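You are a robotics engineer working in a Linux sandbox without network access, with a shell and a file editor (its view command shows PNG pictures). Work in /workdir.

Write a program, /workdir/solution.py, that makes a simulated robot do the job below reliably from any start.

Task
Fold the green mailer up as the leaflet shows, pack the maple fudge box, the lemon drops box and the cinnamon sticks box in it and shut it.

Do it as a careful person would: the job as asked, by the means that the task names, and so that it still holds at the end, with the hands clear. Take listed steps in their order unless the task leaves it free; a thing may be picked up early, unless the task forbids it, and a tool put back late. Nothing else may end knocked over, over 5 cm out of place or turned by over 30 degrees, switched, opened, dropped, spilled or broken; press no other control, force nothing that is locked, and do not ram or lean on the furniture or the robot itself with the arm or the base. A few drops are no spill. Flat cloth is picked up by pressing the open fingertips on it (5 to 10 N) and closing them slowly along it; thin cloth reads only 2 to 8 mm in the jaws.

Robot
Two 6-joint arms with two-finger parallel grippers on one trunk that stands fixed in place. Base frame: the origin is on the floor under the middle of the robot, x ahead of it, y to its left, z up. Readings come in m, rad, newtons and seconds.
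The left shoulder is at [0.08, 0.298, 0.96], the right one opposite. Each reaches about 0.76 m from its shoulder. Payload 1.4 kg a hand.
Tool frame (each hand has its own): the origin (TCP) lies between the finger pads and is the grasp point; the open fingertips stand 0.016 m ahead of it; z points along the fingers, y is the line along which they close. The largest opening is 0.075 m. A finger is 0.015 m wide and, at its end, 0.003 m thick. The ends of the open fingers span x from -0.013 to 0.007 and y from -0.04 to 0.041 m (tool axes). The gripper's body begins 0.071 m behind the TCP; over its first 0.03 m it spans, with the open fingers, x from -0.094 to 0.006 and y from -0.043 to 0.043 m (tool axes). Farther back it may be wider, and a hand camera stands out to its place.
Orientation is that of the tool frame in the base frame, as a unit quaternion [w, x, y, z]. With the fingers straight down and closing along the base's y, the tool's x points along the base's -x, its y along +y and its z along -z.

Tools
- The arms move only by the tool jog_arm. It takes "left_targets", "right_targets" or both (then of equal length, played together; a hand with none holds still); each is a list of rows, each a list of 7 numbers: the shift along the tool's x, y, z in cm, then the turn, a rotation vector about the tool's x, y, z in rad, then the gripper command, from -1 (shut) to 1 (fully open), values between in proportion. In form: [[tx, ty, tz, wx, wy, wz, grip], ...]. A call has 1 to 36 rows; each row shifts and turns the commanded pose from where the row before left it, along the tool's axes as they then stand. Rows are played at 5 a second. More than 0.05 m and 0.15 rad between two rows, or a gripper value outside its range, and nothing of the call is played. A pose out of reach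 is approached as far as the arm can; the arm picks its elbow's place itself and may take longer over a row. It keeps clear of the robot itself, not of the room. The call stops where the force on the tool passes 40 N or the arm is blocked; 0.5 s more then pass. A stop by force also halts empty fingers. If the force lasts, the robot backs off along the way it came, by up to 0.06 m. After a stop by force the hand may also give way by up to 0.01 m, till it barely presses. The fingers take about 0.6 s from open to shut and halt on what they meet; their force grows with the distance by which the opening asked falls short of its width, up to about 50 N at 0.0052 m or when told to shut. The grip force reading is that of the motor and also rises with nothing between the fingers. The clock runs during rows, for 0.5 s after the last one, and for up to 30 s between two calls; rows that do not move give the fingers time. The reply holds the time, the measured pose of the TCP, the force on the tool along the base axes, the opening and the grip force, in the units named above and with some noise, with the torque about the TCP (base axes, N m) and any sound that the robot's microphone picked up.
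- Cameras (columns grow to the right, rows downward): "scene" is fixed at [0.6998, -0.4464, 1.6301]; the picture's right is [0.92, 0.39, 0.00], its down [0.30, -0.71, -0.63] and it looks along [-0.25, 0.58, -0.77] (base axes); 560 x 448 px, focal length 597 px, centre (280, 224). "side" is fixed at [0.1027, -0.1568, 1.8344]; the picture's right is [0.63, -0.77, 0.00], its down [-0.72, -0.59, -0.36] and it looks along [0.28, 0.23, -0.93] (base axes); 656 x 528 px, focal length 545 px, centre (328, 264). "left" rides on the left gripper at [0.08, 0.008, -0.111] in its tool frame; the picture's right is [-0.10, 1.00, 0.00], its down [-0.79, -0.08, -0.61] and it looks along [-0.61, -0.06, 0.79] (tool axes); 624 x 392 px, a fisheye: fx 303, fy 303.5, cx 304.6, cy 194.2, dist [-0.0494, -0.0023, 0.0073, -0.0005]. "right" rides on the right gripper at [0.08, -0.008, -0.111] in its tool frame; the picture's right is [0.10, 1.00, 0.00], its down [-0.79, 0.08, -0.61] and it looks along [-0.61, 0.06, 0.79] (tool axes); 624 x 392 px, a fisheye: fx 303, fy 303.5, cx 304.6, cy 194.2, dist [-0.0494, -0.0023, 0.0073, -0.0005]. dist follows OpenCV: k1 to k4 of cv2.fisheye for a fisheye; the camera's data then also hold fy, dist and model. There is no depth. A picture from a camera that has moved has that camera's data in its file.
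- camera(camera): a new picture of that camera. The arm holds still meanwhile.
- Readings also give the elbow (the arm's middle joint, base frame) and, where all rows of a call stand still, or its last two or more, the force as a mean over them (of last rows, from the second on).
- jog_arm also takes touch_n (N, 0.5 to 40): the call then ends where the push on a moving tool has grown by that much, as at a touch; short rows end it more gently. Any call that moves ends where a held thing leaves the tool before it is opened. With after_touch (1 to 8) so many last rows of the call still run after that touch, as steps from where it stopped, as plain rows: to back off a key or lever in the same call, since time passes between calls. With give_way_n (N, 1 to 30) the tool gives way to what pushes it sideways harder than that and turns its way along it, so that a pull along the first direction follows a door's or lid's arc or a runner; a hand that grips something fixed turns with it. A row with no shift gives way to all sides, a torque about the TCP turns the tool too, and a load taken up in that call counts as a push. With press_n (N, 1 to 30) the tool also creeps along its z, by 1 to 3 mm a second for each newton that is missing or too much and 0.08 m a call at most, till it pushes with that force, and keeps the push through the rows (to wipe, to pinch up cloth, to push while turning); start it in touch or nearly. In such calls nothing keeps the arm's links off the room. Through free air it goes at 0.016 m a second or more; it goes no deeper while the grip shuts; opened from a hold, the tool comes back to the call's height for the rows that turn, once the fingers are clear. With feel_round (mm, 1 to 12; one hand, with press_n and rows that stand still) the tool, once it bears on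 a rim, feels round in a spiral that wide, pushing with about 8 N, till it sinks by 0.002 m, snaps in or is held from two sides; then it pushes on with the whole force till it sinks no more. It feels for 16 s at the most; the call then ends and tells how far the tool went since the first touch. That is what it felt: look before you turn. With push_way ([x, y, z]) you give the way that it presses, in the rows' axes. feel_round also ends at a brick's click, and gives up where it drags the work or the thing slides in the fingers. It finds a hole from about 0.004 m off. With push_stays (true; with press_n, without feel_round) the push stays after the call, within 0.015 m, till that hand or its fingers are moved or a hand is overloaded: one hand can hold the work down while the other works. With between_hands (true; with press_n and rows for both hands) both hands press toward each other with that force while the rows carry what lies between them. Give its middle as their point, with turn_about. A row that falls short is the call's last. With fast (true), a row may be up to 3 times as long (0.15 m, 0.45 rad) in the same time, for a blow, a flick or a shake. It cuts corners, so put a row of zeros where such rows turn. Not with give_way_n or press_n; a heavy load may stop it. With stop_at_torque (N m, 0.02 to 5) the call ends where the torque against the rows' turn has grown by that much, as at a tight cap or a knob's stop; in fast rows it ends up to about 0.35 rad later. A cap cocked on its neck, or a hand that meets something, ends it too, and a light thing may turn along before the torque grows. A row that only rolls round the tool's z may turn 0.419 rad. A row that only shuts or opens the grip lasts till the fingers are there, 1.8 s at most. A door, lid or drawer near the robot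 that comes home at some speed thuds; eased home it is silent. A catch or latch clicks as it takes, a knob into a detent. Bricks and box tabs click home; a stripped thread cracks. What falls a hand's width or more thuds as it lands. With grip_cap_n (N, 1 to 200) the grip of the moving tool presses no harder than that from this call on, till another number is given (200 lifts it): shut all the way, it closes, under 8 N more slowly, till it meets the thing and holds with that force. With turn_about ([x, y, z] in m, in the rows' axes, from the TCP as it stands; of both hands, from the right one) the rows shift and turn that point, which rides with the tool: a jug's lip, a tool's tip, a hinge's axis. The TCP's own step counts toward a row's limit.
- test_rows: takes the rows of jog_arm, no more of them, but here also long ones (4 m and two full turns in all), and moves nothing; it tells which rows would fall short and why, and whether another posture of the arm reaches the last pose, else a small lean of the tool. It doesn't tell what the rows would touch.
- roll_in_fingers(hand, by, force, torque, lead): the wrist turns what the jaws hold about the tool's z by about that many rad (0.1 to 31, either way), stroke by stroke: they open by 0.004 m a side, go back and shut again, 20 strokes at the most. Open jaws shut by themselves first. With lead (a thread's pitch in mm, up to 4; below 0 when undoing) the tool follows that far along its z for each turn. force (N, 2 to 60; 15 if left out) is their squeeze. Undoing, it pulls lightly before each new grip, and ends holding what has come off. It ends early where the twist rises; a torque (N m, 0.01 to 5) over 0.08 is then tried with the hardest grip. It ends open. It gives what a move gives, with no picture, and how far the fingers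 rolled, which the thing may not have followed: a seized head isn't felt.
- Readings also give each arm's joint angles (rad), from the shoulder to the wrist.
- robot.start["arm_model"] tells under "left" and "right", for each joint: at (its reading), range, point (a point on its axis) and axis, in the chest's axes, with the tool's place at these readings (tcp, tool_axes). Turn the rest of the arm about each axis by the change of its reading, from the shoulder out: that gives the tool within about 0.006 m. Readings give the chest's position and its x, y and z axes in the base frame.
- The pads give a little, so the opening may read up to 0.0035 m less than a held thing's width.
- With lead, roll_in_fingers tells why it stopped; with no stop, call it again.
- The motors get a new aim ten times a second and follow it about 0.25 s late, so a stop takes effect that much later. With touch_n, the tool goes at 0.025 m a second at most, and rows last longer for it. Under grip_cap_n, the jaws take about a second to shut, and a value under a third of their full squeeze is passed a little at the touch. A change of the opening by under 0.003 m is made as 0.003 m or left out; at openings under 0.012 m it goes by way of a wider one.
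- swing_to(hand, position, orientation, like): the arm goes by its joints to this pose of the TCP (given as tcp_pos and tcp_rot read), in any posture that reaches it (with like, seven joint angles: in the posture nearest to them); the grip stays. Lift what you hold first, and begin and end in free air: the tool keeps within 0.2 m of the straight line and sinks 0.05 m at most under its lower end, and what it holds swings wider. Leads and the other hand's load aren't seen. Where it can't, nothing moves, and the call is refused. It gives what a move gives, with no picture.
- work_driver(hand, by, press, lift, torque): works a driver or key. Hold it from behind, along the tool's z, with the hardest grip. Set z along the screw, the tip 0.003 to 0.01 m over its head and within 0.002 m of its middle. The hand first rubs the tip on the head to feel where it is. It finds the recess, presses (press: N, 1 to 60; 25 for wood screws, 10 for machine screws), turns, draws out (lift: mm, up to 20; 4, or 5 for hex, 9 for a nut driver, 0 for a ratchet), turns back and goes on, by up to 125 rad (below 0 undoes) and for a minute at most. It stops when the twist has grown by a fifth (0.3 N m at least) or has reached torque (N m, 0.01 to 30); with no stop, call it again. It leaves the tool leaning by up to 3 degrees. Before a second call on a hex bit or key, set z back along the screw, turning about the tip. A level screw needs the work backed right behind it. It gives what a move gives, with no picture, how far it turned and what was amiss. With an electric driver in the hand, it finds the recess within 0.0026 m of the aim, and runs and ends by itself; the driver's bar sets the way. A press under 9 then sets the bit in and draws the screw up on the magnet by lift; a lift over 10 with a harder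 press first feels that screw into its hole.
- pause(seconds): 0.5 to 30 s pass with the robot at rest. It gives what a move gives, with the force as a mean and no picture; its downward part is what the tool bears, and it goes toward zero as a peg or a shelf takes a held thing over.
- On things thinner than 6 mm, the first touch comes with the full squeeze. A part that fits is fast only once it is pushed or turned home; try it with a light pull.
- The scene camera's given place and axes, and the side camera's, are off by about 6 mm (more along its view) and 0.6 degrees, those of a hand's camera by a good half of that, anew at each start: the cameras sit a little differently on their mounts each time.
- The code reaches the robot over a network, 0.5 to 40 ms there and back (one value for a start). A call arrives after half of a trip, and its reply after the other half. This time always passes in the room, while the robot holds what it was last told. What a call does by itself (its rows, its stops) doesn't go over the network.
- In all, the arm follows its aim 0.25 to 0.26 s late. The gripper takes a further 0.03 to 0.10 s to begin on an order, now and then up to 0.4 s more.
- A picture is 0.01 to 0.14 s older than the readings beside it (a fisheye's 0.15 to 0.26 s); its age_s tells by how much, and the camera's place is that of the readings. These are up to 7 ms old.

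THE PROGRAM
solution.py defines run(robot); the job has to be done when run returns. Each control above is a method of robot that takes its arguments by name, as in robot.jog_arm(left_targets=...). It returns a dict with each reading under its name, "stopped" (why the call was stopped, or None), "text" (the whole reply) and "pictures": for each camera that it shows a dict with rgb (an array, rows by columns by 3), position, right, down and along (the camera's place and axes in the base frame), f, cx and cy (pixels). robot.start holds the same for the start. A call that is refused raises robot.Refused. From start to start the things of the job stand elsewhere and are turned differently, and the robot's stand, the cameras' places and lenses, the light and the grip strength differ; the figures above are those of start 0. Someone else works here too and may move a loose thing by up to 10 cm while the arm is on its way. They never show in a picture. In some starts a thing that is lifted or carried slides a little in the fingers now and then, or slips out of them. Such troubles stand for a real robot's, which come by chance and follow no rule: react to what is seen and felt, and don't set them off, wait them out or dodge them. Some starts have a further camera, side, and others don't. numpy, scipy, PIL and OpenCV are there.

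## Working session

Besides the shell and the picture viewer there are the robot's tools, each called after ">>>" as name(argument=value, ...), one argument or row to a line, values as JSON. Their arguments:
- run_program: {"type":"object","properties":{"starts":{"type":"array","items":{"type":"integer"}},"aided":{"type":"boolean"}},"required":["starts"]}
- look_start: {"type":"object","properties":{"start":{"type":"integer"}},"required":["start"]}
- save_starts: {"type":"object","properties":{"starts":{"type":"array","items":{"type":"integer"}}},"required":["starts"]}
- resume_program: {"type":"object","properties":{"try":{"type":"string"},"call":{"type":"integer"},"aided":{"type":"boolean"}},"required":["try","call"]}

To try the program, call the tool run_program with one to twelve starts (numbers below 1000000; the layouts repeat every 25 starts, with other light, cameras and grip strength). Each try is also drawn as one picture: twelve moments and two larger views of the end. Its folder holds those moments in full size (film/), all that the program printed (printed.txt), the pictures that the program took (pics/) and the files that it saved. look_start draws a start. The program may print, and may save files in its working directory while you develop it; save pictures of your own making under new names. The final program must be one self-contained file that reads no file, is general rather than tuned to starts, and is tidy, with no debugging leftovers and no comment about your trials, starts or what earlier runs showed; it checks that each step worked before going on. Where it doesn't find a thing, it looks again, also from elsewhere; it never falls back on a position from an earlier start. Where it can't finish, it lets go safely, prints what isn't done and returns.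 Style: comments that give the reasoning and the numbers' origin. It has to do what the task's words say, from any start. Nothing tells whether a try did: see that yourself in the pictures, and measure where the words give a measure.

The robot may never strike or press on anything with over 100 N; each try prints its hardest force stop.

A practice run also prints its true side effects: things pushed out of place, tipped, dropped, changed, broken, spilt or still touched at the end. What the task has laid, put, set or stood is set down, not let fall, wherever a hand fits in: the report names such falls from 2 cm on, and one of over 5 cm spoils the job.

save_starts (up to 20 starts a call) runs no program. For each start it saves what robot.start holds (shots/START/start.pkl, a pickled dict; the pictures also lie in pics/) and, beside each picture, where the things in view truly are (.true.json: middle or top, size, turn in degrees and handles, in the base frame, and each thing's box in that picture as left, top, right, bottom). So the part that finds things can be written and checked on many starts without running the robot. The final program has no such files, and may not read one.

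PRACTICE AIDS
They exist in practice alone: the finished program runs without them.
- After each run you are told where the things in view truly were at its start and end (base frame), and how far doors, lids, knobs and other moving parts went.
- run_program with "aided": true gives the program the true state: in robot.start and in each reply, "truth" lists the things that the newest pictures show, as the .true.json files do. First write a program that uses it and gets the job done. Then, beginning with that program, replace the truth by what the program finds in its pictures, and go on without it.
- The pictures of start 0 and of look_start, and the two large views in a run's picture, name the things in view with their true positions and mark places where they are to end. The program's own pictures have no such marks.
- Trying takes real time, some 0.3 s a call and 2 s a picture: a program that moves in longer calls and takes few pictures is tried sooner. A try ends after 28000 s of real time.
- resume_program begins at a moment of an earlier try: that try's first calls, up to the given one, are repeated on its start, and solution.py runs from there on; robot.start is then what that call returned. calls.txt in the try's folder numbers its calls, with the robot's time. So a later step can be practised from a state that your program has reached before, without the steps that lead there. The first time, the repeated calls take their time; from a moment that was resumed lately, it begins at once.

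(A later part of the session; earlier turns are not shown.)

```bash
cd /workdir && cat src/m_hands.py
```

```text
# --------------------------------------------------------------- handiwork
class Hands(Watcher):
    """How each kind of stroke is played."""

    def grab(self, stroke, force=None):
        """Takes hold of the mailer: by a wall, or by pressing flat card on the table."""
        *before, down = stroke.steps
        self.take(stroke)
        if down.shut:
            self.settle(stroke, before[0].but(point=0.75 * before[0].point + 0.25 * down.point), 0.003)
            self.follow(stroke, before[1:], 0.015)
            self.settle(stroke, before[1])
            self.follow(stroke, [down.but(force=0 * Z)], least=6, grip_cap_n=30)
            most = min(6, most_press(stroke.hand, stroke.joints(down)))
        else:
            self.follow(stroke, [down.but(force=0 * Z, point=down.point + 0.012 * Z)])
            self.settle(stroke, down.but(force=0 * Z, point=down.point + 0.012 * Z), 0.003)
            self.follow(stroke, [down.but(force=0 * Z, point=down.point - 0.002 * Z)])
            q = stroke.joints(down)
            most = min(24, 1.4 * most_press(stroke.hand, q), 2.6 / wrist_lever(stroke.hand, q))    # over 2.6 N m, the wrist counts as blocked
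            self.eyes.flatten(down.point)
        self.holder = stroke
        for share in (1, 0.7):
            stroke.shift = -self.miss(stroke, down)
            if self.follow(stroke, [down.but(force=-share * (most if force is None else force) * Z)], least=4):
                break
        self.note('hold', stroke, down)

    def release(self):
        if self.holder:
            stroke, self.holder = self.holder, None
            *before, down = stroke.steps
            if down.shut:
                self.leave_wall(stroke, down)
            else:
                self.follow(stroke, [down.but(force=0 * Z), *before], least=2)
                self.eyes.unflatten()

    def leave_wall(self, stroke, at):
        arm = self.arms[stroke.hand]
        arm.trim, stroke.shift = np.zeros(6), -self.miss(stroke, at)
        self.follow(stroke, [at.but(force=0 * Z, against=None)], least=2)
        p, R = arm.wanted
        self.move(stroke.hand, p, R, 0.032, least=4)
        self.move(stroke.hand, p + (TABLE + 0.125 - p[2]) * Z, step=0.02)

    def slide(self, stroke, places):
        """Moves the mailer over the table, by a wall or under two pressing fingertips."""
        down, path = stroke.steps[-1], []
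        self.grab(stroke, 0 if down.shut else 10)
        step = down.but(force=0 * Z, point=down.point + 0.002 * Z) if down.shut else down.but(force=-10 * Z)
        for stroke.place in places:
            path += self.path(stroke, [step], 1)[-1:]
        self.play({stroke.hand: path + path[-1:]})
        for _ in range(4):    # friction holds the soft arm back
            if np.linalg.norm(self.miss(stroke, step)[:2]) < 0.006:
                break
            stroke.shift = stroke.shift + 0.8 * self.miss(stroke, step) * [1, 1, 0]
            self.follow(stroke, [step], least=2)
        self.note('slid', stroke, step)
        stroke.shift = -self.miss(stroke, down)
        self.eyes.moved_to(stroke.place + stroke.shift * [1, 1, 0])
        self.release()

    def pinch_edge(self, stroke):
        """Sets one fingertip on the crease and shuts the other on the panel's edge."""
        wide = self.rolled(stroke, 0, FULL_OPEN, 0)
        hover = wide.but(point=wide.point + 0.008 * Z)
        self.take(stroke)
        self.settle(stroke, hover)
        self.aim(stroke)
        self.settle(stroke, hover)
        for _ in range(4):    # friction leads the tip astray on its way down, but alike each time
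            self.follow(stroke, [hover, wide.but(point=wide.point - 0.003 * Z)], 0.003)
            self.note('touch', stroke, wide)
            astray = self.miss(stroke, wide) * [1, 1, 0]
            if np.linalg.norm(astray) < 0.002:
                break
            stroke.shift = stroke.shift + 0.7 * astray
        stroke.shift = -self.miss(stroke, wide)
        # a torque sets the outer tip on the table for certain, which tells what level is; a smaller one keeps it there
        self.follow(stroke, [self.rolled(stroke, 0, FULL_OPEN, 18, -0.9)] * 2, least=2)
        hinge, axes = unit(turn_of(stroke.steps[2].swing)), axes_of(stroke.place)
        felt = turn_of(axes.T @ self.arms[stroke.hand].pose()[1] @ stroke.R.T) @ hinge
        print('felt', round(felt / DEG, 1))    #D
        stroke.R = turn(np.clip(felt, -0.07, 0.07) * hinge) @ stroke.R
        stroke.shift = -self.miss(stroke, wide)
        pressed = self.rolled(stroke, 0, FULL_OPEN, 18, -0.3)
        self.follow(stroke, [pressed], least=2)
        self.follow(stroke, [pressed.but(shut=True)], least=7, grip_cap_n=9)

    def rolled(self, stroke, angle, opening, force, torque=0.0, shut=False):
        """The pinch step with the hand rolled about the crease."""
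        hinge = unit(turn_of(stroke.steps[2].swing))
        return stroke.steps[1].but(opening=opening, swing=turn(angle * DEG * hinge), force=-force * Z, torque=torque * hinge, shut=shut)

    def roll(self, stroke, press=18):
        """Rolls the pinched panel up, slowly at first, and holds it there while its crease sets."""
        width = self.arms[stroke.hand].width
        self.note('shut', stroke, self.rolled(stroke, 0, width, 0))
        stroke.shift = -self.miss(stroke, self.rolled(stroke, 0, width, 0))
        arc = [self.rolled(stroke, a, width, np.interp(a, [8, 28], [press, 10]), 0.1, True)
               for a in np.r_[np.arange(2, 16, 2), np.linspace(16, PINCH_ROLL, 10)]]
        for part in (arc[:8], arc[8:]):
            self.follow(stroke, part)
            self.note('rolled', stroke, part[-1])
            if self.arms[stroke.hand].width < width - 0.02:
                stroke.shift = -self.miss(stroke, part[-1])
                opened = part[-1].but(force=0 * Z, torque=0 * Z, shut=False, opening=0.04)
                self.follow(stroke, [opened, opened.but(point=opened.point + 0.04 * Z)], 0.015, 3, grip_cap_n=200)
                raise Failed('the edge has slipped out of the pinch')
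        self.wait(4)

    def pinch(self, stroke):
        self.pinch_edge(stroke)
        self.roll(stroke)
        self.follow(stroke, [self.rolled(stroke, PINCH_ROLL, FULL_OPEN, 0)], least=3, grip_cap_n=200)
        self.follow(stroke, stroke.steps[-1:])

    def raise_front(self, stroke):
        """Pinches and rolls until the wall stands so steep that the shutting jaws slide it up and take it by its faces; then folds it over."""
        arm, (*_, over, away) = self.arms[stroke.hand], stroke.steps
        self.pinch_edge(stroke)
        for k in range(4):
            self.roll(stroke, 12 if k else 18)
            width = arm.width
            slope = np.arccos(min(1, width / 0.069)) / DEG    # of the panel in the jaws
            back, wide = kept(slope + PINCH_ROLL) - slope, min(FULL_OPEN, width + 0.008)
            self.follow(stroke, [self.rolled(stroke, a, width, 10, shut=True) for a in np.linspace(PINCH_ROLL, back, 6)])
            self.follow(stroke, [self.rolled(stroke, back, wide, 10), self.rolled(stroke, 0, wide, 10, 0.1)], least=3)
            goal = arm.width
            while 0 < goal and arm.width < goal + 0.004:
                goal = max(0.0, arm.width - 0.012)
                self.follow(stroke, [self.rolled(stroke, 0, o, 12, 0.1) for o in (arm.width / 2 + goal / 2, goal, goal)])
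            if arm.width < 0.008:
                upright, *arc = (self.rolled(stroke, a, CARD, 8, shut=True).but(point=over.point) for a in np.linspace(0, OVER_ROLL, 5))
                self.note('faces', stroke, upright)
                stroke.shift = -self.miss(stroke, upright)
                self.follow(stroke, arc, least=2)
                self.wait(4)
                self.note('over', stroke, over)
                self.follow(stroke, [*arc[-2::-1], upright])
                break
        self.follow(stroke, [away.but(back=0, opening=max(away.opening, min(FULL_OPEN, arm.width + 0.01)))], least=4, grip_cap_n=200)
        self.follow(stroke, [away.but(opening=arm.opening)], 0.02)

    def bear(self, stroke, arc, most):
        """Follows an arc under load and holds its end for as long as a crease takes to set."""
        arm = self.arms[stroke.hand]
        free = arm.trim
        self.advance(stroke, arc, most)
        for k in range(8):
            self.track(stroke, arc[-1:], most=most)
            self.wait(0.5)
            if k >= 3 and np.linalg.norm(self.miss(stroke, arc[-1])) < 0.004:
                break
        self.note(f'peak{k}', stroke, arc[-1])
        self.wait(2)
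        arm.trim = free

    def push(self, stroke, most=1.5):
        _, start, *arc, ease, rest, end, away = stroke.steps
        self.take(stroke)
        self.settle(stroke, start, 0.003)
        self.bear(stroke, arc, most)
        self.follow(stroke, [ease, rest, end])
        self.follow(stroke, [away], 0.02)

    def swing(self, stroke, most=1.0):
        _, start, grip, *arc, ease, rest, opened, away = stroke.steps
        self.take(stroke)
        self.settle(stroke, start, 0.003)
        self.follow(stroke, [grip], least=5, grip_cap_n=200)
        self.note('grip', stroke, grip)
        self.bear(stroke, arc, most)
        self.follow(stroke, [ease, rest])
        self.follow(stroke, [opened, away], least=4)

    def push_over(self, stroke):
        self.push(stroke, 2.5)    # near flat, a wall takes about 0.9 N m

    def swing_over(self, stroke):
        self.swing(stroke, 2.5)

    def nudge(self, stroke):
        _, start, *arc, end, away = stroke.steps
        self.take(stroke)
        self.settle(stroke, start, 0.003)
        self.advance(stroke, arc)
        self.note('nudged', stroke, arc[-1])
        self.follow(stroke, [end, away], 0.012)

    def feel_table(self, stroke, step):
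        """Touches the table under a step, and corrects the stroke's height by what was felt."""
        arm = self.arms[stroke.hand]
        self.follow(stroke, [step.but(point=step.point + (TABLE - 0.002 - step.point[2]) * Z, force=-3 * Z)], least=4)
        stroke.shift = (finger_points(*arm.pose(), arm.width)[:, 2].min() - TABLE) * Z
        print('table', stroke.shift[2].round(4))    #D

    def roll_strip(self, stroke):
        """Rolls a side strip up over the ears and presses it home; its two tabs click."""
        _, start, *arc, _ = stroke.steps
        self.take(stroke)
        self.follow(stroke, [start])
        if self.room.inland(to_room(stroke.place, start.point)) > 0.02:
            self.feel_table(stroke, start)
        self.settle(stroke, start)
        self.advance(stroke, arc, grip_cap_n=40)
        shut, clicks, arm = arc[-1].but(shut=True), self.clicks, self.arms[stroke.hand]
        for _ in range(5):
            self.follow(stroke, [shut], least=6, grip_cap_n=40)
            self.note('shut', stroke, shut)
            if arm.width < WALL - 0.004:
                break
            if arm.width < WALL + 0.002:
                self.follow(stroke, [shut], least=2, grip_cap_n=14)
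                # sliding down in a light grip, the inner finger drags the tabs into their slots
                for depth in np.arange(0.006, 0.03, 0.003):
                    if not self.track(stroke, [shut.but(point=shut.point - depth * Z)], most=2) or self.clicks >= clicks + 2:
                        break
                self.note(f'down{depth*1000:.0f} clicks {self.clicks-clicks}', stroke, shut)
                if self.clicks >= clicks + 2:
                    break
            arm.trim = np.zeros(6)
            self.follow(stroke, [arc[-3].but(point=arc[-3].point - 0.008 * Z)], least=5)
            self.track(stroke, arc[-2:], 0.008, grip_cap_n=40)
        self.leave_wall(stroke, shut)

    def shut(self, stroke):
        _, start, *arc, away = stroke.steps
        arm = self.arms[stroke.hand]
        self.take(stroke)
        self.settle(stroke, start, 0.003)
        free = arm.trim
        self.advance(stroke, arc, lag=0.02)
        self.wait(4)
        self.note('pressed', stroke, arc[-1])
        arm.trim = free
        self.follow(stroke, [away])

    def lift_box(self, stroke, box):
        above, low = stroke.steps
        arm = self.arms[stroke.hand]
        self.begin(stroke)
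        self.aim_at(box, stroke)
        self.settle(stroke, low.but(point=low.point + 0.02 * Z))
        self.follow(stroke, [low.but(point=low.point - (GRIP_HEIGHT + 0.003) * Z, force=-2 * Z)], 0.004)
        self.note('touch', stroke, low)
        stroke.shift = (finger_points(*arm.pose(), arm.width)[:, 2].min() - box.bottom) * Z
        self.settle(stroke, low)
        self.follow(stroke, [low.but(shut=True)], least=6, grip_cap_n=20)
        self.note('shut', stroke, low)
        held = abs(arm.width - box.width) < 0.006
        self.follow(stroke, [low.but(shut=held)] * (1 if held else 3) + [above.but(shut=held)], 0.012)
        self.holds(arm, box)
        arm.carried = box.points @ stroke.R + stroke.tip
        del self.room.blocks[box.name]

    def holds(self, arm, box):
        if abs(arm.width - box.width) > 0.006:
            raise Failed('it is not in the jaws')

    def unload(self, stroke, box):
        """After trouble, a box that is still in the jaws goes back to where this stroke took it."""
        arm = self.arms[stroke.hand]
        if arm.carried is not None and abs(arm.width - box.width) < 0.006:
            stroke.shift = np.zeros(3)
            self.set_box(stroke, box)
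        elif arm.carried is not None:
            p, R = arm.pose()
            box.place, arm.carried = np.r_[p[:2], box.place[2]], None

    def set_box(self, stroke, box):
        arm, free = self.arms[stroke.hand], stroke.steps
        *above, low = stroke.steps = [step.but(shut=True) for step in free]
        self.begin(stroke)
        if low.mailer:
            self.aim(stroke)
        self.settle(stroke, above[0])
        self.holds(arm, box)
        self.track(stroke, [*above[1:], low.but(point=low.point + 0.006 * Z)], 0.01, 3)
        self.follow(stroke, [low.but(point=low.point - 0.004 * Z, force=-2 * Z)], 0.004, 3)
        self.note('down', stroke, low)
        stroke.shift, arm.trim, arm.carried = -self.miss(stroke, low), np.zeros(6), None
        self.follow(stroke, [low], least=2)
        self.follow(stroke, [free[-1]], least=4)
        self.follow(stroke, free[-2::-1], 0.012)
        self.put(box, np.r_[to_room(stroke.place, low.point)[:2], stroke.place[2]])
```

```bash
cd /workdir && cat src/n_job.py src/k_folds.py
```

```text
# ------------------------------------------------------------------ the job
class Packer(Hands):
    def relocate(self, places):
        """Slides the mailer to the first of these places to which there is a way."""
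        self.release()
        for place in places:
            legs = plan_slide(self.room, self.mailer, place)
            if legs is not None:
                print('relocate', place[:2].round(3), round(place[2] / DEG), [s.hand for s, _ in legs])    #D
                for stroke, way in legs:
                    self.slide(stroke, way)
                    self.inspect(stroke.hand, {})
                return True
        return False

    def make_room_for(self, folds):
        """One place for all these folds if there is any, else one for the first few."""
        if not any(self.relocate(folding_places(self.room, self.mailer, folds[:n])) for n in sorted({len(folds), (len(folds) + 1) // 2, 1})[::-1]):
            raise Failed(f'no place at which the {folds[0].name} can be folded')

    def ready(self, fold):
        """Gives a stroke for a fold, if there is one here; the other hand then holds the mailer, if that is needed."""
        place, shape = self.mailer.place, self.mailer.placed()
        if self.holder and fold.holds and other(self.holder.hand) in fold.hands:
            rest = self.bulk(self.holder.hand)
            for stroke in best_strokes(self.room, fold.jobs(shape), other(self.holder.hand), place, rest, 3):
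                if apart(stroke.bulk(), rest) > 0.012:
                    return stroke
        self.release()
        shape = self.mailer.placed()
        _, stroke, hold = best_pair(self.room, fold.jobs(shape), fold.holds and fold.holds(shape), place, fold.hands)
        if hold:
            self.park(stroke.hand)
            self.grab(hold)
        return stroke

    def make(self, fold, later):
        for _ in range(6):
            if fold.done(self.mailer):
                return
            stroke, result = None, {}
            try:
                stroke = self.ready(fold)
                if not stroke:
                    self.make_room_for([fold, *later])
                    continue
                print(f'--- {fold.name} {fold.act} {stroke.hand} {stroke.score * 1000:.0f}')    #D
                result = fold.result
                getattr(self, fold.act)(stroke)
            except Failed as trouble:
                print(f'While folding the {fold.name}: {trouble}.')
                result = {} if isinstance(trouble, Moved) else result
            self.inspect(stroke.hand if stroke else self.free_hands()[0], result)
            if fold.locks and fold.done(self.mailer):
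                self.eyes.expect(fold.result, 1)
        if not fold.done(self.mailer):
            raise Failed(f'the {fold.name} does not stay folded')

    def fold_all(self, folds):
        self.make_room_for(folds)
        for k, fold in enumerate(folds):
            self.make(fold, folds[k + 1:])
        self.release()

    def pack(self, box, level):
        for _ in range(7):
            plan = Transfer(self.mailer, box, level).plan(self.room, self.mailer)
            if not plan:
                if not self.relocate(packing_places(self.room, self.mailer, self.boxes)):
                    break
                continue
            fetch, put, _ = plan
            print(f'--- {box.name} {plan[0].hand} {plan[0].score * 1000:.0f}', plan[2])    #D
            try:
                self.lift_box(fetch, box)
                self.set_box(put, box)
            except Failed as trouble:
                print(f'While packing the {box.name} box: {trouble}.')
                self.unload(fetch, box)
                self.inspect(fetch.hand, {})
            self.locate(box)
            if box.packed:
                return
        raise Failed(f'the {box.name} box is not in the mailer')

    def pack_all(self):
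        self.relocate(packing_places(self.room, self.mailer, self.boxes))
        for level, box in enumerate(self.boxes):
            self.pack(box, level)


# --------------------------------------------------- the folds, in their order
class Fold:
    """The work on one crease: its strokes, how they are played, the angles that they leave and the least that will do."""

    def __init__(self, name, least, act, jobs, result, holds=None, hands=HANDS, locks=False):
        self.name, self.least, self.act, self.jobs = name, least, act, jobs
        self.result, self.holds, self.hands, self.locks = result, holds, hands, locks

    def done(self, mailer):
        return mailer.angle(self.name) >= self.least


def strip_holds(m):
    return hold_jobs(m, -1) + hold_jobs(m, 1)


def strip_pinch(side):
    strip = [f'{part} {side}' for part in ('inner', 'top', 'outer')]
    return Fold(strip[0], 12, 'pinch', lambda m: pinch_jobs(m, strip[0], [(SIDES[side] * 170.5, 0)], (*strip, 'table')), {strip[0]: 22})


def both_ears(wall, angle):
    return {f'{wall} ear {side}': angle for side in SIDES}


def ear_folds(side, holds, hand):
    return [Fold(name, 78, 'push', lambda m, name=name: ear_jobs(m, name, 152), {name: 87}, holds, [hand])
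            for name in (f'back ear {side}', f'front ear {side}')]


def strip_fold(side, holds, hand):
    result = {f'outer {side}': 90, f'top {side}': 79, f'inner {side}': 101, f'front ear {side}': 90, f'back ear {side}': 90, 'front': 89, 'back': 89}
    return Fold(f'outer {side}', 85, 'roll_strip', lambda m: strip_jobs(m, side), result, holds, [hand], locks=True)


def wing_fold(side, hand):
    """Under 92 degrees, a wing comes down on top of the side wall."""
    return Fold('wing ' + side, 92, 'push', lambda m: wing_jobs(m, side, 158), {'wing ' + side: 98}, handle_jobs, [hand])


BESIDE_FRONT = ('front ear L', 'front ear R', 'floor', 'front', 'table')
BESIDE_BACK = ('back ear L', 'back ear R', 'wing L', 'wing R', 'outer L', 'outer R', 'back', 'table')
FRONT = [Fold('front', 55, 'raise_front', lambda m: pinch_jobs(m, 'front', [(x, -57) for x in (-70, -30, 30, 70)], BESIDE_FRONT), {'front': 73})]
# The strips' ends are pinched up first, while nothing stands in the hand's way. Where a wall
# is folded nearly flat, its ears meet the side strips and are bent back.
WALLS = [strip_pinch('L'), strip_pinch('R'),
         Fold('back', 12, 'pinch', lambda m: pinch_jobs(m, 'back', [(-108, 55), (108, 55)], BESIDE_BACK), {'back': 19}),
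         Fold('back', 50, 'swing', lambda m: back_jobs(m, 128), {'back': 66, 'lid': 0}, strip_holds),
         Fold('back', 84, 'swing_over', lambda m: lid_jobs(m, 154), {'back': 91, 'lid': -31, **both_ears('back', -39)}, strip_holds, ['left']),
         Fold('front', 84, 'push_over', lambda m: front_jobs(m, 155), {'front': 93, **both_ears('front', -37)}, strip_holds, ['left']),
         *ear_folds('L', strip_holds, 'left'),
         *(Fold(wall, 86, 'nudge', lambda m, wall=wall: nudge_jobs(m, wall), {wall: 91}, strip_holds, ['left']) for wall in ('back', 'front')),
         strip_fold('L', strip_holds, 'left')]
RIGHT_SIDE = [*ear_folds('R', side_wall_jobs, 'right'), strip_fold('R', side_wall_jobs, 'right')]
# The tuck flap is only half folded: its spring is what holds the lid shut.
LID = [Fold('tuck', 55, 'swing', lambda m: tuck_jobs(m, 118), {'tuck': 69, 'lid': -38}, handle_jobs),
       wing_fold('L', 'left'), wing_fold('R', 'right'),
       Fold('lid', 85, 'shut', shut_jobs, {'lid': 91, 'tuck': 90, 'wing L': 95, 'wing R': 95})]


# ---------------------------------------------------------- where to work
def places_near(room, mailer, step, angle):
    """Free places for the mailer, and what it costs to go there. Little else stands on the table, but its side edges are not looked for."""
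    step, yaws = (step, np.arange(-88, 89, angle) * DEG) if mailer.angle('front') >= 50 else (step / 3, [0])
    shifts = np.arange(-0.24, 0.241, step)
    moves = np.array(list(itertools.product(shifts, shifts, yaws)))
    places = mailer.place + moves
    reach = np.min([np.linalg.norm(places[:, :2] - base[:2], axis=1) for base in BASE.values()], 0)
    places = places[(reach < 0.5) & (places[:, 0] > 0.2) & (np.linalg.norm(places[:, :2] - room.cleared[:2], axis=1) < 0.26)]
    places = np.vstack([mailer.place, places[room.fits(mailer, places) > min(0, room.fits(mailer, mailer.place[None])[0])]])
    moves = np.abs(places - mailer.place)
    return places, 0.01 * np.linalg.norm(moves * [1, 1, 0.15], axis=1) + 0.002 * moves.any(1)


def top_rank(room, jobs, hand, places):
    return np.max([job.rank(room, hand, places).max(1, initial=-1) for job in jobs], 0)


def folding_places(room, mailer, folds):
    """Places at which all these folds can be made, the roomiest first."""
    places, cost = places_near(room, mailer, 0.02, 8)
    shape, tasks = mailer.placed(), []
    for fold in folds:
        tasks.append((fold.jobs(shape), fold.holds and fold.holds(shape), fold.hands))
        shape = shape.bent(fold.result)
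    for jobs, _, hands in sorted(tasks, key=lambda task: sum(job.spare.size * len(job.steps) for job in task[0])):
        score = np.max([top_rank(room, jobs, hand, places) for hand in hands], 0)
        places, cost = (a[score > -1] for a in (places, cost + score.max(initial=0) - score))
    for place in places[np.argsort(cost)][:40]:
        if all(best_pair(room, jobs, holds, place, hands)[1] for jobs, holds, hands in tasks if holds):
            yield place


def packing_places(room, mailer, boxes):
    """Places at which the boxes still outside can be packed, with as few as can be put down on the way."""
    places, cost = places_near(room, mailer, 0.04, 22)
    transfers = [Transfer(mailer, box, level) for level, box in enumerate(boxes) if not box.packed]
    found = []
    for place, price in zip(places[np.argsort(cost)], np.sort(cost)):
        if len(found) > 5 and price > min(total for total, _ in found):
            break
        for transfer in transfers[::-1]:
            price += transfer.price(room, mailer.placed(place))
            if price > 1:
                break
        else:
            found.append((price, place))
    for _, place in sorted(found, key=lambda pair: pair[0]):
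        if all(transfer.plan(room, mailer.placed(place)) for transfer in transfers):
            yield place


def plan_slide(room, mailer, goal):
    """Grips that take the mailer to a place, one after the other, each with the places that it passes."""
    if np.all(goal == mailer.place):
        return []
    start, jobs = mailer.place, [job for job in handle_jobs(mailer.placed()) if len(job.kept)]
    need = min(0, room.fits(mailer, start[None])[0] - 0.002)
    for first in sorted(itertools.product((0, 1), repeat=3), key=lambda moves: moves[0] != moves[1]):    # which of x, y and yaw change first
        via = np.where(first, goal, start)
        way = np.vstack([start] + [np.linspace(a, b, 2 + int(np.abs((b - a) / [0.012, 0.012, 0.06]).max()))[1:] for a, b in ((start, via), (via, goal))])
        if room.fits(mailer, way).min() < need:
            continue
        ranks, legs, at = [(job, hand, job.rank(room, hand, way)) for job in jobs for hand in HANDS], [], 0
        while ranks and at < len(way) - 1:
            count, score, k, job, hand = max(((np.sum(worst > -1), worst[worst > -1].min(initial=1), k, job, hand) for job, hand, rank in ranks
                                              for k, worst in enumerate(np.minimum.accumulate(rank[at:]).T)), key=lambda found: found[:2])
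            if count < 2:
                break
            legs.append((Stroke(job, hand, k, score, way[at]), way[at + 1:at + count]))
            at += count - 1
        if at == len(way) - 1:
            return legs
    return None
```

```bash
cd /workdir && cat src/b_move.py src/g_act.py src/f_things.py
```

```text
# ------------------------------------------------------------------ motion
# Each joint stops short of its aim by a dead band (friction over stiffness), so the
# aim is led by that much in the way the joint moves. A wanted push F is asked for as
# the joint deflection J'F / stiffness, which presses without dragging the tip along.
DEAD_BAND = np.array([7.5, 4, 9.6, 11.5, 12, 11.4]) / 1000    # measured by moving to and fro; it grows
DEAD_BAND_RISE = np.array([0, 53, 20, 66, 200, 0]) / 1000    # by this for each metre of the hand's lever on a joint
PLAY = np.array([2, 0, 0, 6, 6, 9]) / 1000    # a link trails its motor by this much more
SAG = np.array([0, 0.002, 0.005, 0, 0, 0])
STIFFNESS = np.array([80, 80, 80, 10, 10, 10.])
TRIM = np.array([3, 4, 3, 1.8, 1.5, 1.0]) / STIFFNESS    # torques for about 8 N at the fingertips
FULL_OPEN = 0.075
NO_FORCE = np.zeros(6)    # force, and torque about the TCP


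def between(a, b, step, angle, least=1):
    """Poses after a, up to b, along the straight line."""
    w = turn_of(a[1].T @ b[1])
    n = int(max(least, np.ceil(np.linalg.norm(b[0] - a[0]) / step), np.ceil(np.linalg.norm(w) / angle)))
    return [(a[0] + (b[0] - a[0]) * k / n, a[1] @ turn(w * k / n)) for k in range(1, n + 1)]


def most_press(hand, q):
    """The hardest downward push at a posture: an arm that is 0.1 m short of its aim counts as blocked."""
    J = jacobian(hand, q)[:3]
    return 0.075 / np.linalg.norm(J @ (J[2] / STIFFNESS))


def camera_pose(picture):
    axes = np.array([picture[k] for k in ('right', 'down', 'along')]).T
    return np.array(picture['position']), Rotation.from_matrix(axes).as_matrix()


class Arm:
    """What one arm was last told, and what it was meant to do by that."""

    def __init__(self, hand, reading):
        self.hand, self.opening = hand, FULL_OPEN
        self.lost = False    # a row fell short, so the robot's commanded pose may not be the one sent
        self.carried = None    # points of the box in its jaws, in tool axes
        self.error = np.zeros(6)    # true joint angles less those read
        self.read(reading)
        self.restart()
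        if hand in reading.get('pictures', ()):
            (p, R), (eye, axes) = self.pose_read, camera_pose(reading['pictures'][hand])
            self.seat = R.T @ (eye - p), R.T @ axes    # of the hand's camera

    def read(self, reading):
        w, x, y, z = reading[self.hand + '_tcp_rot']
        self.pose_read = (np.array(reading[self.hand + '_tcp_pos']), Rotation.from_quat([x, y, z, w]).as_matrix())
        self.q_read = inverse(self.hand, *self.pose_read)
        self.width = reading[self.hand + '_grip_width']
        self.load = np.array(reading[self.hand + '_contact_force'])

    def restart(self):
        """At the start and after a stop, the robot counts rows from where the tool stands."""
        self.sent, self.aim = self.pose_read, self.q_read
        self.lead, self.trim, self.force = np.zeros(6), np.zeros(6), NO_FORCE
        self.wanted = self.pose()

    def slack(self):
        return PLAY * self.lead

    def joints(self):
        return self.q_read + self.error - self.slack()

    def pose(self):
        return forward(self.hand, self.joints())[:2]

    def correct(self, gain=0.8, most=1.0):
        """Adds what the joints fell short by to their aim: called often, this stiffens the arm up to a limit."""
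        miss = inverse(self.hand, *self.wanted) - self.joints()
        miss[np.abs(miss) < [0.001, 0.001, 0.0015, 0.003, 0.003, 0.006]] = 0    # under 0.5 mm at the fingertips
        limit = TRIM * [most, most, most, 1, 1, 1]    # a wrist that is asked for more counts as blocked
        self.trim = np.clip(self.trim + gain * miss, -limit, limit)
        self.lead += 0.5 * np.abs(np.sign(miss)) * (np.sign(miss) - self.lead)    # half the way only, so as not to overshoot

    def rows(self, p, R, opening, force):
        """The jog rows that bring the tool to a true pose, pushing with a force."""
        q = inverse(self.hand, p, R) - self.error
        aim = q + jacobian(self.hand, q).T @ force / STIFFNESS
        _, axes, at, about = forward(self.hand, q)
        band = DEAD_BAND + DEAD_BAND_RISE * np.abs(np.cross(about, at[4] + 0.04 * axes[:, 2] - at)[:, 2])
        self.lead = np.clip(self.lead + 3 * (aim - self.aim) / band, -1, 1)
        self.aim, self.wanted, self.opening, self.force = aim, (p, R), opening, force
        goal = forward(self.hand, np.clip(aim + self.trim + band * self.lead + self.slack() - SAG, Q_LOW, Q_HIGH))[:2]
        rows = []
        for p1, R1 in between(self.sent, goal, 0.049, 0.149):
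            p0, R0 = self.sent
            rows.append([*(100 * R0.T @ (p1 - p0)).tolist(), *turn_of(R0.T @ R1).tolist(),
                         float(np.clip(2 * opening / FULL_OPEN - 1, -1, 1))])
            self.sent = p1, R1
        return rows

    def line(self, p=None, R=None, opening=None, force=NO_FORCE, step=0.03, least=1, start=None, evenly=False):
        """Waypoints along a straight line, with the force changing evenly."""
        p0, R0, open0, f0 = start or (*self.wanted, self.opening, self.force)
        poses = between((p0, R0), (p0 if p is None else p, R0 if R is None else R), step, 0.1, least)
        opening = open0 if opening is None else opening
        shares = np.arange(1, len(poses) + 1) / len(poses)
        return [(*pose, open0 + (opening - open0) * (k if evenly else 1), f0 + (force - f0) * k) for k, pose in zip(shares, poses)]


class Body:
    def __init__(self, robot):
        self.robot, self.reply, self.clicks, self.stopped = robot, robot.start, 0, None
        self.arms = {hand: Arm(hand, robot.start) for hand in HANDS}

    def call(self, control, **arguments):
        self.reply = getattr(self.robot, control)(**arguments)
        self.clicks += str(self.reply.get('heard')).count('click')
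        for arm in self.arms.values():
            arm.read(self.reply)
        return self.reply

    def wait(self, seconds):
        self.call('pause', seconds=seconds)

    def play(self, paths, **options):
        """Plays waypoints of one or both hands; the shorter list waits at its end."""
        n, self.stopped = max(map(len, paths.values())), None
        rows = {hand: [] for hand in paths}
        for k in range(n):
            new = {hand: self.arms[hand].rows(*path[min(k, len(path) - 1)]) for hand, path in paths.items()}
            for hand, r in new.items():
                rows[hand] += r + [[0.0] * 6 + r[-1][6:]] * (max(map(len, new.values())) - len(r))
        for k in range(0, max(map(len, rows.values())), 36):
            self.call('jog_arm', **{hand + '_targets': r[k:k + 36] for hand, r in rows.items()}, **options)
            for hand in paths:
                self.arms[hand].lost |= any(key.startswith(hand + ' hand out of reach') for key in self.reply)
                for key in self.reply:
                    if key.startswith(hand + ' hand out of reach'): print(key[:10], key[58:], self.reply[key])
            for hand in paths:
                a = self.arms[hand]; e = np.linalg.norm(a.sent[0] - a.pose_read[0]); dq = inverse(hand, *a.sent) - a.q_read
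                if k + 36 >= len(rows[hand]) and (e > 0.075 or self.reply['stopped']): print('  lag', hand, round(e * 1000), dq.round(2))
            if self.reply['stopped']:
                print('Stopped:', self.reply['stopped'][:70])
                reason = self.reply['stopped']
                self.resume([hand for hand in HANDS if hand not in paths])
                self.stopped = reason
                return False
            if any(self.arms[hand].lost for hand in paths):
                for hand in paths:
                    if self.arms[hand].lost:
                        self.recover(hand)
                return False
        return True

    def resume(self, resting):
        """A stop takes the push off both arms; a resting hand that held the mailer down presses again."""
        pushes = {hand: (*arm.wanted, arm.opening, arm.force) for hand, arm in self.arms.items() if hand in resting and arm.force.any()}
        for arm in self.arms.values():
            arm.restart()
        for hand, push in pushes.items():
            any(self.move(hand, *push, least=3) for _ in range(3))

    def recover(self, hand):
        """Makes the commanded pose a known one again, by swinging to where the tool is."""
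        arm = self.arms[hand]
        try:
            self.call('swing_to', hand=hand, position=self.reply[hand + '_tcp_pos'], orientation=self.reply[hand + '_tcp_rot'],
                      like=self.reply[hand + '_joint angles'])
        except self.robot.Refused as e:
            print('refused', e)
            return
        arm.restart()
        arm.lost = False

    def move(self, hand, p=None, R=None, opening=None, force=NO_FORCE, step=0.03, least=1, **options):
        return self.play({hand: self.arms[hand].line(p, R, opening, np.asarray(force, float), step, least)}, **options)

    def picture(self, camera):
        return self.robot.camera(camera=camera)['pictures'][camera]


# ------------------------------------------------------------------ acting
class Worker(Body):
    """Moves the arms through the room and plays planned strokes."""

    def __init__(self, robot):
        super().__init__(robot)
        self.room, self.eyes = Room(), Tracker(self.arms)
        self.cameras = list(robot.start['pictures'])
        self.holder = None    # the stroke by which a hand holds the mailer

    @property
    def mailer(self):
        return self.eyes.mailer

    def bulk(self, hand):
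        return arm_bulk(hand, self.arms[hand].joints(), self.arms[hand].width)

    def free_hands(self):
        return [other(self.holder.hand)] if self.holder else HANDS

    def travel(self, hand, q, opening=None):
        arm = self.arms[hand]
        opening = arm.opening if opening is None else opening
        if arm.lost:
            self.recover(hand)
        way = route(self.room, hand, inverse(hand, *arm.wanted), q, max(opening, arm.width), self.mailer, self.bulk(other(hand)), arm.carried)
        arm.trim = np.zeros(6)
        if not self.play({hand: [(*forward(hand, x)[:2], opening, NO_FORCE) for x in way]}):
            raise Failed(f'the {hand} arm was stopped on its way')
        if np.linalg.norm(arm.pose()[0] - arm.wanted[0]) > 0.04:
            self.recover(hand)
            raise Failed(f'the {hand} arm has not arrived')

    def park(self, hand):
        if np.abs(self.arms[hand].q_read - PARK[hand]).max() > 0.2:
            self.travel(hand, PARK[hand])

    def begin(self, stroke):
        """Brings the hand to the first step of a stroke; the other arm makes way if it has to."""
        hand, first = stroke.hand, stroke.steps[0]
        if not self.holder and apart(stroke.bulk(), self.bulk(other(hand))) < 0.06:
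            self.park(other(hand))
        self.travel(hand, stroke.joints(first), 0.0 if first.shut else first.opening)

    def path(self, stroke, steps, pace, least=1, evenly=False):
        arm, path, axes = self.arms[stroke.hand], [], turn(stroke.place[2] * Z)
        for step in steps:
            p, R = stroke.pose(step)
            force = axes @ step.force
            wrench = np.r_[force, np.cross(to_room(stroke.place, step.point) - p, force) + axes @ step.torque]
            path += arm.line(p + stroke.shift, R, 0.0 if step.shut else step.opening, wrench, pace, least, path[-1] if path else None, evenly)
        return path

    def follow(self, stroke, steps, pace=0.008, least=1, **options):
        return self.play({stroke.hand: self.path(stroke, steps, pace, least)}, **options)

    def miss(self, stroke, step):
        """How far the stroke's tool point is from where a step has it, in the base frame."""
        tip = stroke.tip * [1, step.opening / 2, 1]
        (p0, R0), (p1, R1) = self.arms[stroke.hand].pose(), stroke.pose(step)
        return p1 + R1 @ tip - p0 - R0 @ tip

    def settle(self, stroke, step, within=0.002):
        """Brings the tool point home in free air, against the joints' friction."""
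        for _ in range(5):
            self.follow(stroke, [step, step])    # the wrist takes a moment longer to come to rest
            if np.linalg.norm(self.miss(stroke, step) + stroke.shift) < within:
                break
            self.arms[stroke.hand].correct(0.6)

    def track(self, stroke, steps, pace=0.006, rows=2, most=1.0, **options):
        """Follows steps in short calls, making up after each for what the load held the arm back."""
        path = self.path(stroke, steps, pace, 1, True)
        for k in range(0, len(path), rows):
            # card that gives way between the jaws counts as a lost load, which is no reason to give up
            if not self.play({stroke.hand: path[k:k + rows]}, **options) and 'held thing' not in str(self.stopped):
                return False
            self.arms[stroke.hand].correct(0.6, most)
        return True

    def advance(self, stroke, arc, most=1.0, lag=1.0, **options):
        """Follows a stroke's own steps under load. A hand that is stopped, or held back too far, backs out the way it came."""
        for step in arc:
            went = self.track(stroke, [step], 0.008, most=most, **options)
            self.note('arc', stroke, step)
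            if not went or np.linalg.norm(self.miss(stroke, step) + stroke.shift) > lag:
                passed = stroke.steps[:stroke.steps.index(step)]
                nearest = np.argmin([np.linalg.norm(self.miss(stroke, s)) for s in passed])
                self.arms[stroke.hand].trim = np.zeros(6)
                self.follow(stroke, [s.but(force=0 * Z) for s in passed[max(nearest, 1)::-1]], least=2)
                raise Failed('the hand was held up')

    def views(self, cameras):
        if set(cameras) & set(HANDS):
            self.wait(0.5)    # a hand camera's picture is up to 0.26 s old
        self.eyes.follow_arms()
        return [View(name, self.picture(name), self.arms, self.eyes.state) for name in cameras if name in self.cameras]

    def view_from(self, hands, target, distances, aim=0.3, slant=0.0):
        """Brings a hand's camera to look at a point, so many rad beyond its own fingertips. Gives that hand, if any has room."""
        options = np.tile(spread(-Z, 50, 12, 12), (len(distances), 1, 1))
        sight = turn([0, aim, 0]) @ unit(-LENS * [1, 0, 1])
        tips = LENS * [1, 0, 1] + np.repeat(distances, len(options) // len(distances))[:, None] * sight
        step, strokes = Step(target, FULL_OPEN, self.mailer), []
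        for hand in hands:
            effort = 0.0005 * np.abs(inverse(hand, *step.pose(options, tips)) - self.arms[hand].q_read).sum(1)
            job = Job([step], options, tips, effort + slant * (1 + (options @ sight)[:, 2]))
            strokes += best_strokes(self.room, [job], hand, np.zeros(3), self.bulk(other(hand)) if self.holder else None)
        if strokes:
            stroke = max(strokes, key=lambda s: s.score)
            self.begin(stroke)
            return stroke.hand

    def note(self, *a):    #D
        pass    #D


# ------------------------------------------------- finding things on the table
def sweep(views, images, model, weights, centre, reach, cell, yaws):
    """Lays a model's points at every place of a grid, and sums the images' weighted values there. Gives the best sum and its place."""
    n, m = int(reach / cell), int(np.linalg.norm(model[:, :2], axis=1).max() / cell) + 1
    grid = centre[:2] + cell * np.mgrid[-n - m:n + m + 1, -n - m:n + m + 1].transpose(1, 2, 0)
    heights, level = np.unique(np.round(model[:, 2] / cell) * cell if np.ptp(model[:, 2]) > 0.02 else model[:, 2], return_inverse=True)
    layers = [sum(view.values(image, np.dstack([grid, np.full(grid.shape[:2], z)])) for view, image in zip(views, images)) for z in heights]
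    best = -np.inf, None
    for yaw in yaws:
        cells = m + np.round(model @ turn(yaw * Z).T / cell).astype(int)
        sums = sum(w * layers[k][i:i + 2 * n + 1, j:j + 2 * n + 1] for w, k, (i, j, _) in zip(weights, level, cells))
        i, j = np.unravel_index(sums.argmax(), sums.shape)
        if sums[i, j] > best[0]:
            best = sums[i, j], np.r_[grid[m + i, m + j], yaw]
    return best


def search(views, images, model, weights, centre, reach, cell, yaws):
    _, place = sweep(views, images, model, weights, centre, reach, cell, yaws)
    return sweep(views, images, model, weights, place, 1.5 * cell, cell / 3, place[2] + (yaws[1] - yaws[0]) * np.linspace(-1, 1, 9))


def contrast(inside, outside):
    """A model that scores 1 for each view in which an image is 1 at some points and -1 at others."""
    return np.vstack([inside, outside]), np.r_[np.full(len(inside), 0.5 / len(inside)), np.full(len(outside), -0.5 / len(outside))]


def outline(length, width, z, step=0.01):
    """Points round a rectangle, and the way outward at each."""
    parts = [(np.c_[np.linspace(-a, a, 2 + int(2 * a / step)), np.full(2 + int(2 * a / step), b)][1:-1] @ turn(k * np.pi / 2 * Z)[:2], k)
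             for k, (a, b) in enumerate([(length / 2, width / 2), (width / 2, length / 2)] * 2)]
    return np.vstack([p for p, _ in parts]) + z * Z, np.vstack([0 * p + turn(k * np.pi / 2 * Z)[1] for p, k in parts])


def find_mailer(views, mailer, reach, yaws):
    """Wherever it stands, all of the card must look green."""
    own = mailer.placed()
    model = np.vstack([(0.85 * panel.corners + 0.15 * panel.middle) @ own.frames[name][0].T + own.frames[name][1] for name, panel in PANELS.items()])
    images = [np.clip((view.green - 0.15) / 0.1, -1, 1) for view in views]
    weights = np.full(len(model), 1 / len(model))
    if not own.state[6:].round(1).any():    # round a flat blank, nothing is green
        ring = np.unique(np.round((RIM[::3, 2:5] + 0.025 * RIM[::3, 8:11]) / 0.01), axis=0) * 0.01 + TABLE * Z
        model, weights = contrast(model, ring[own.gap(ring, PANELS) > 0.015])
    return search(views, images, model, weights, mailer.place, reach, 0.012, yaws)


# The leaflet is 0.42 by 0.3 m and leans back on a stand. It is known by its three rows of green drawings.
LEAFLET_LEAN = turn(-29.3 * DEG * X)


def leaflet_block(place):
    return np.r_[place[:2], TABLE], axes_of(place) @ LEAFLET_LEAN, np.array([-0.222, -0.008, 0]), np.array([0.222, 0.12, 0.31])


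def find_leaflet(views, mailer):
    drawings = [[x + dx, 0, z] for x in (-137, -3, 133) for z in (48, 134, 217) for dx in (-12, 12)]
    paper = [[x, 0, z] for x in (-200, -70, 65, 200) for z in (48, 134, 217)] + [[x, 0, 275] for x in (-137, -3, 133)]
    model = contrast(*(np.array(points) / 1000 @ LEAFLET_LEAN.T + TABLE * Z for points in (drawings, paper)))
    images = [np.where(view.green > 0.08, 1 - view.covered(mailer), -1.0 * (np.abs(view.tint) < 0.13)) for view in views]
    return search(views, images, *model, mailer.place, 0.55, 0.015, np.arange(-180, 180, 6) * DEG)


BOARD = (0.15, 0.26, 0.016)    # that the boxes lie on
ON_BOARD = TABLE + BOARD[2]


def find_board(views, near):
    """It is lighter than the table."""
    images = [np.clip(4 * np.log((view.light + 10) / 135), -1.5, 1.5) for view in views]
    rim, out = outline(*BOARD[:2], ON_BOARD)
    return search(views, images, *contrast(rim - 0.006 * out, rim + 0.008 * out), near, 0.13, 0.006, np.arange(0, 180, 4) * DEG)


def find_table_edges(views, mailer, yaw):
    """The table's front, left and right edge, each as a point and the way onto the table."""
    images = [view.like(0.25 + 0.17j, 0.15) for view in views]    # its dark wood
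    right, back, _ = turn(yaw * Z).T

    def edge(way, reach, along, first, last):
        feet = mailer.origin + ((mailer.rims() - mailer.origin) @ way).min() * way - np.arange(0, reach, 0.003)[:, None] * way
        lines = feet[:, None] + np.linspace(first, last, 50)[:, None] * along
        scores = sum(np.mean(view.values(image, lines + 0.008 * way) - view.values(image, lines - 0.008 * way), 1) / 2 for view, image in zip(views, images))
        print('edge', scores.max().round(2), scores.argmax() * 3, scores[np.abs(np.arange(len(scores)) - scores.argmax()) > 6].max().round(2))    #D
        return feet[scores.argmax() if scores.max() > 0.25 else 0], way
    front = edge(back, 0.12, right, -0.3, 0.4)    # where no edge shows, the table may end right at the blank
    depth = (front[0] - mailer.origin) @ back
    return [front, *(edge(way, 0.6, back, depth, depth + 0.55) for way in (right, -right))]


def box_image(view, box):
    """The boxes' colours are fuller than any wood's (0.65 against 0.4), and their hues tell them apart."""
    full = (view.tint.real + view.tint.imag - 0.54) / 0.13
    return np.minimum(full, 5 - np.abs(np.angle(view.tint) / DEG - box.hue) / 4).clip(-1, 1)


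def find_box(views, box, near, reach, bottoms):
    """By its colour, which must end at its outline. Gives score, place and the height that it lies at."""
    images = [cv2.morphologyEx(box_image(view, box), cv2.MORPH_CLOSE, np.ones((5, 5))) for view in views]    # closes the lettering
    inside = np.array(list(itertools.product(np.linspace(-0.9, 0.9, 11), np.linspace(-0.8, 0.8, 5), [0]))) * box.half
    model, weights = contrast(inside, outline(box.length + 0.018, box.width + 0.018, 0)[0])
    return max(((*search(views, images, model + (z + 0.7 * BOX_HEIGHT) * Z, weights, near, reach, 0.006, np.arange(0, 180, 8) * DEG), z)
                for z in bottoms), key=lambda found: found[0])


def fit_box(views, box, place, bottom):
    """Moves the box's outline onto the edge of its colour. Gives the contrast there, the place and the height."""
    images, (rim, out) = [box_image(view, box) for view in views], outline(box.length, box.width, 0, 0.005)

    def blur(x, gap):
        points, ways = to_room(x[:3] / [1, 1, 0.05], rim + x[3] * Z), out @ turn(x[2] / 0.05 * Z).T
        total = 0
        for view, image in zip(views, images):
            edge = points + BOX_HEIGHT * Z * (dot(ways, view.eye - points) < 0)[:, None]    # a side that shows has the same colour
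            total += 0.5 * np.mean(view.shows(edge) * (view.sample(image, view.project(edge + gap * ways)) - view.sample(image, view.project(edge - gap * ways))))
        return total
    x = np.r_[place * [1, 1, 0.05], bottom]
    for gap in (0.006, 0.003, 0.0015):
        x = minimize(blur, x, (gap,), 'Nelder-Mead', options={'initial_simplex': x + gap * np.vstack([np.eye(4), -np.ones(4) / 4]), 'xatol': 1e-4}).x
    return -blur(x, 0.003), x[:3] / [1, 1, 0.05], x[3]
```

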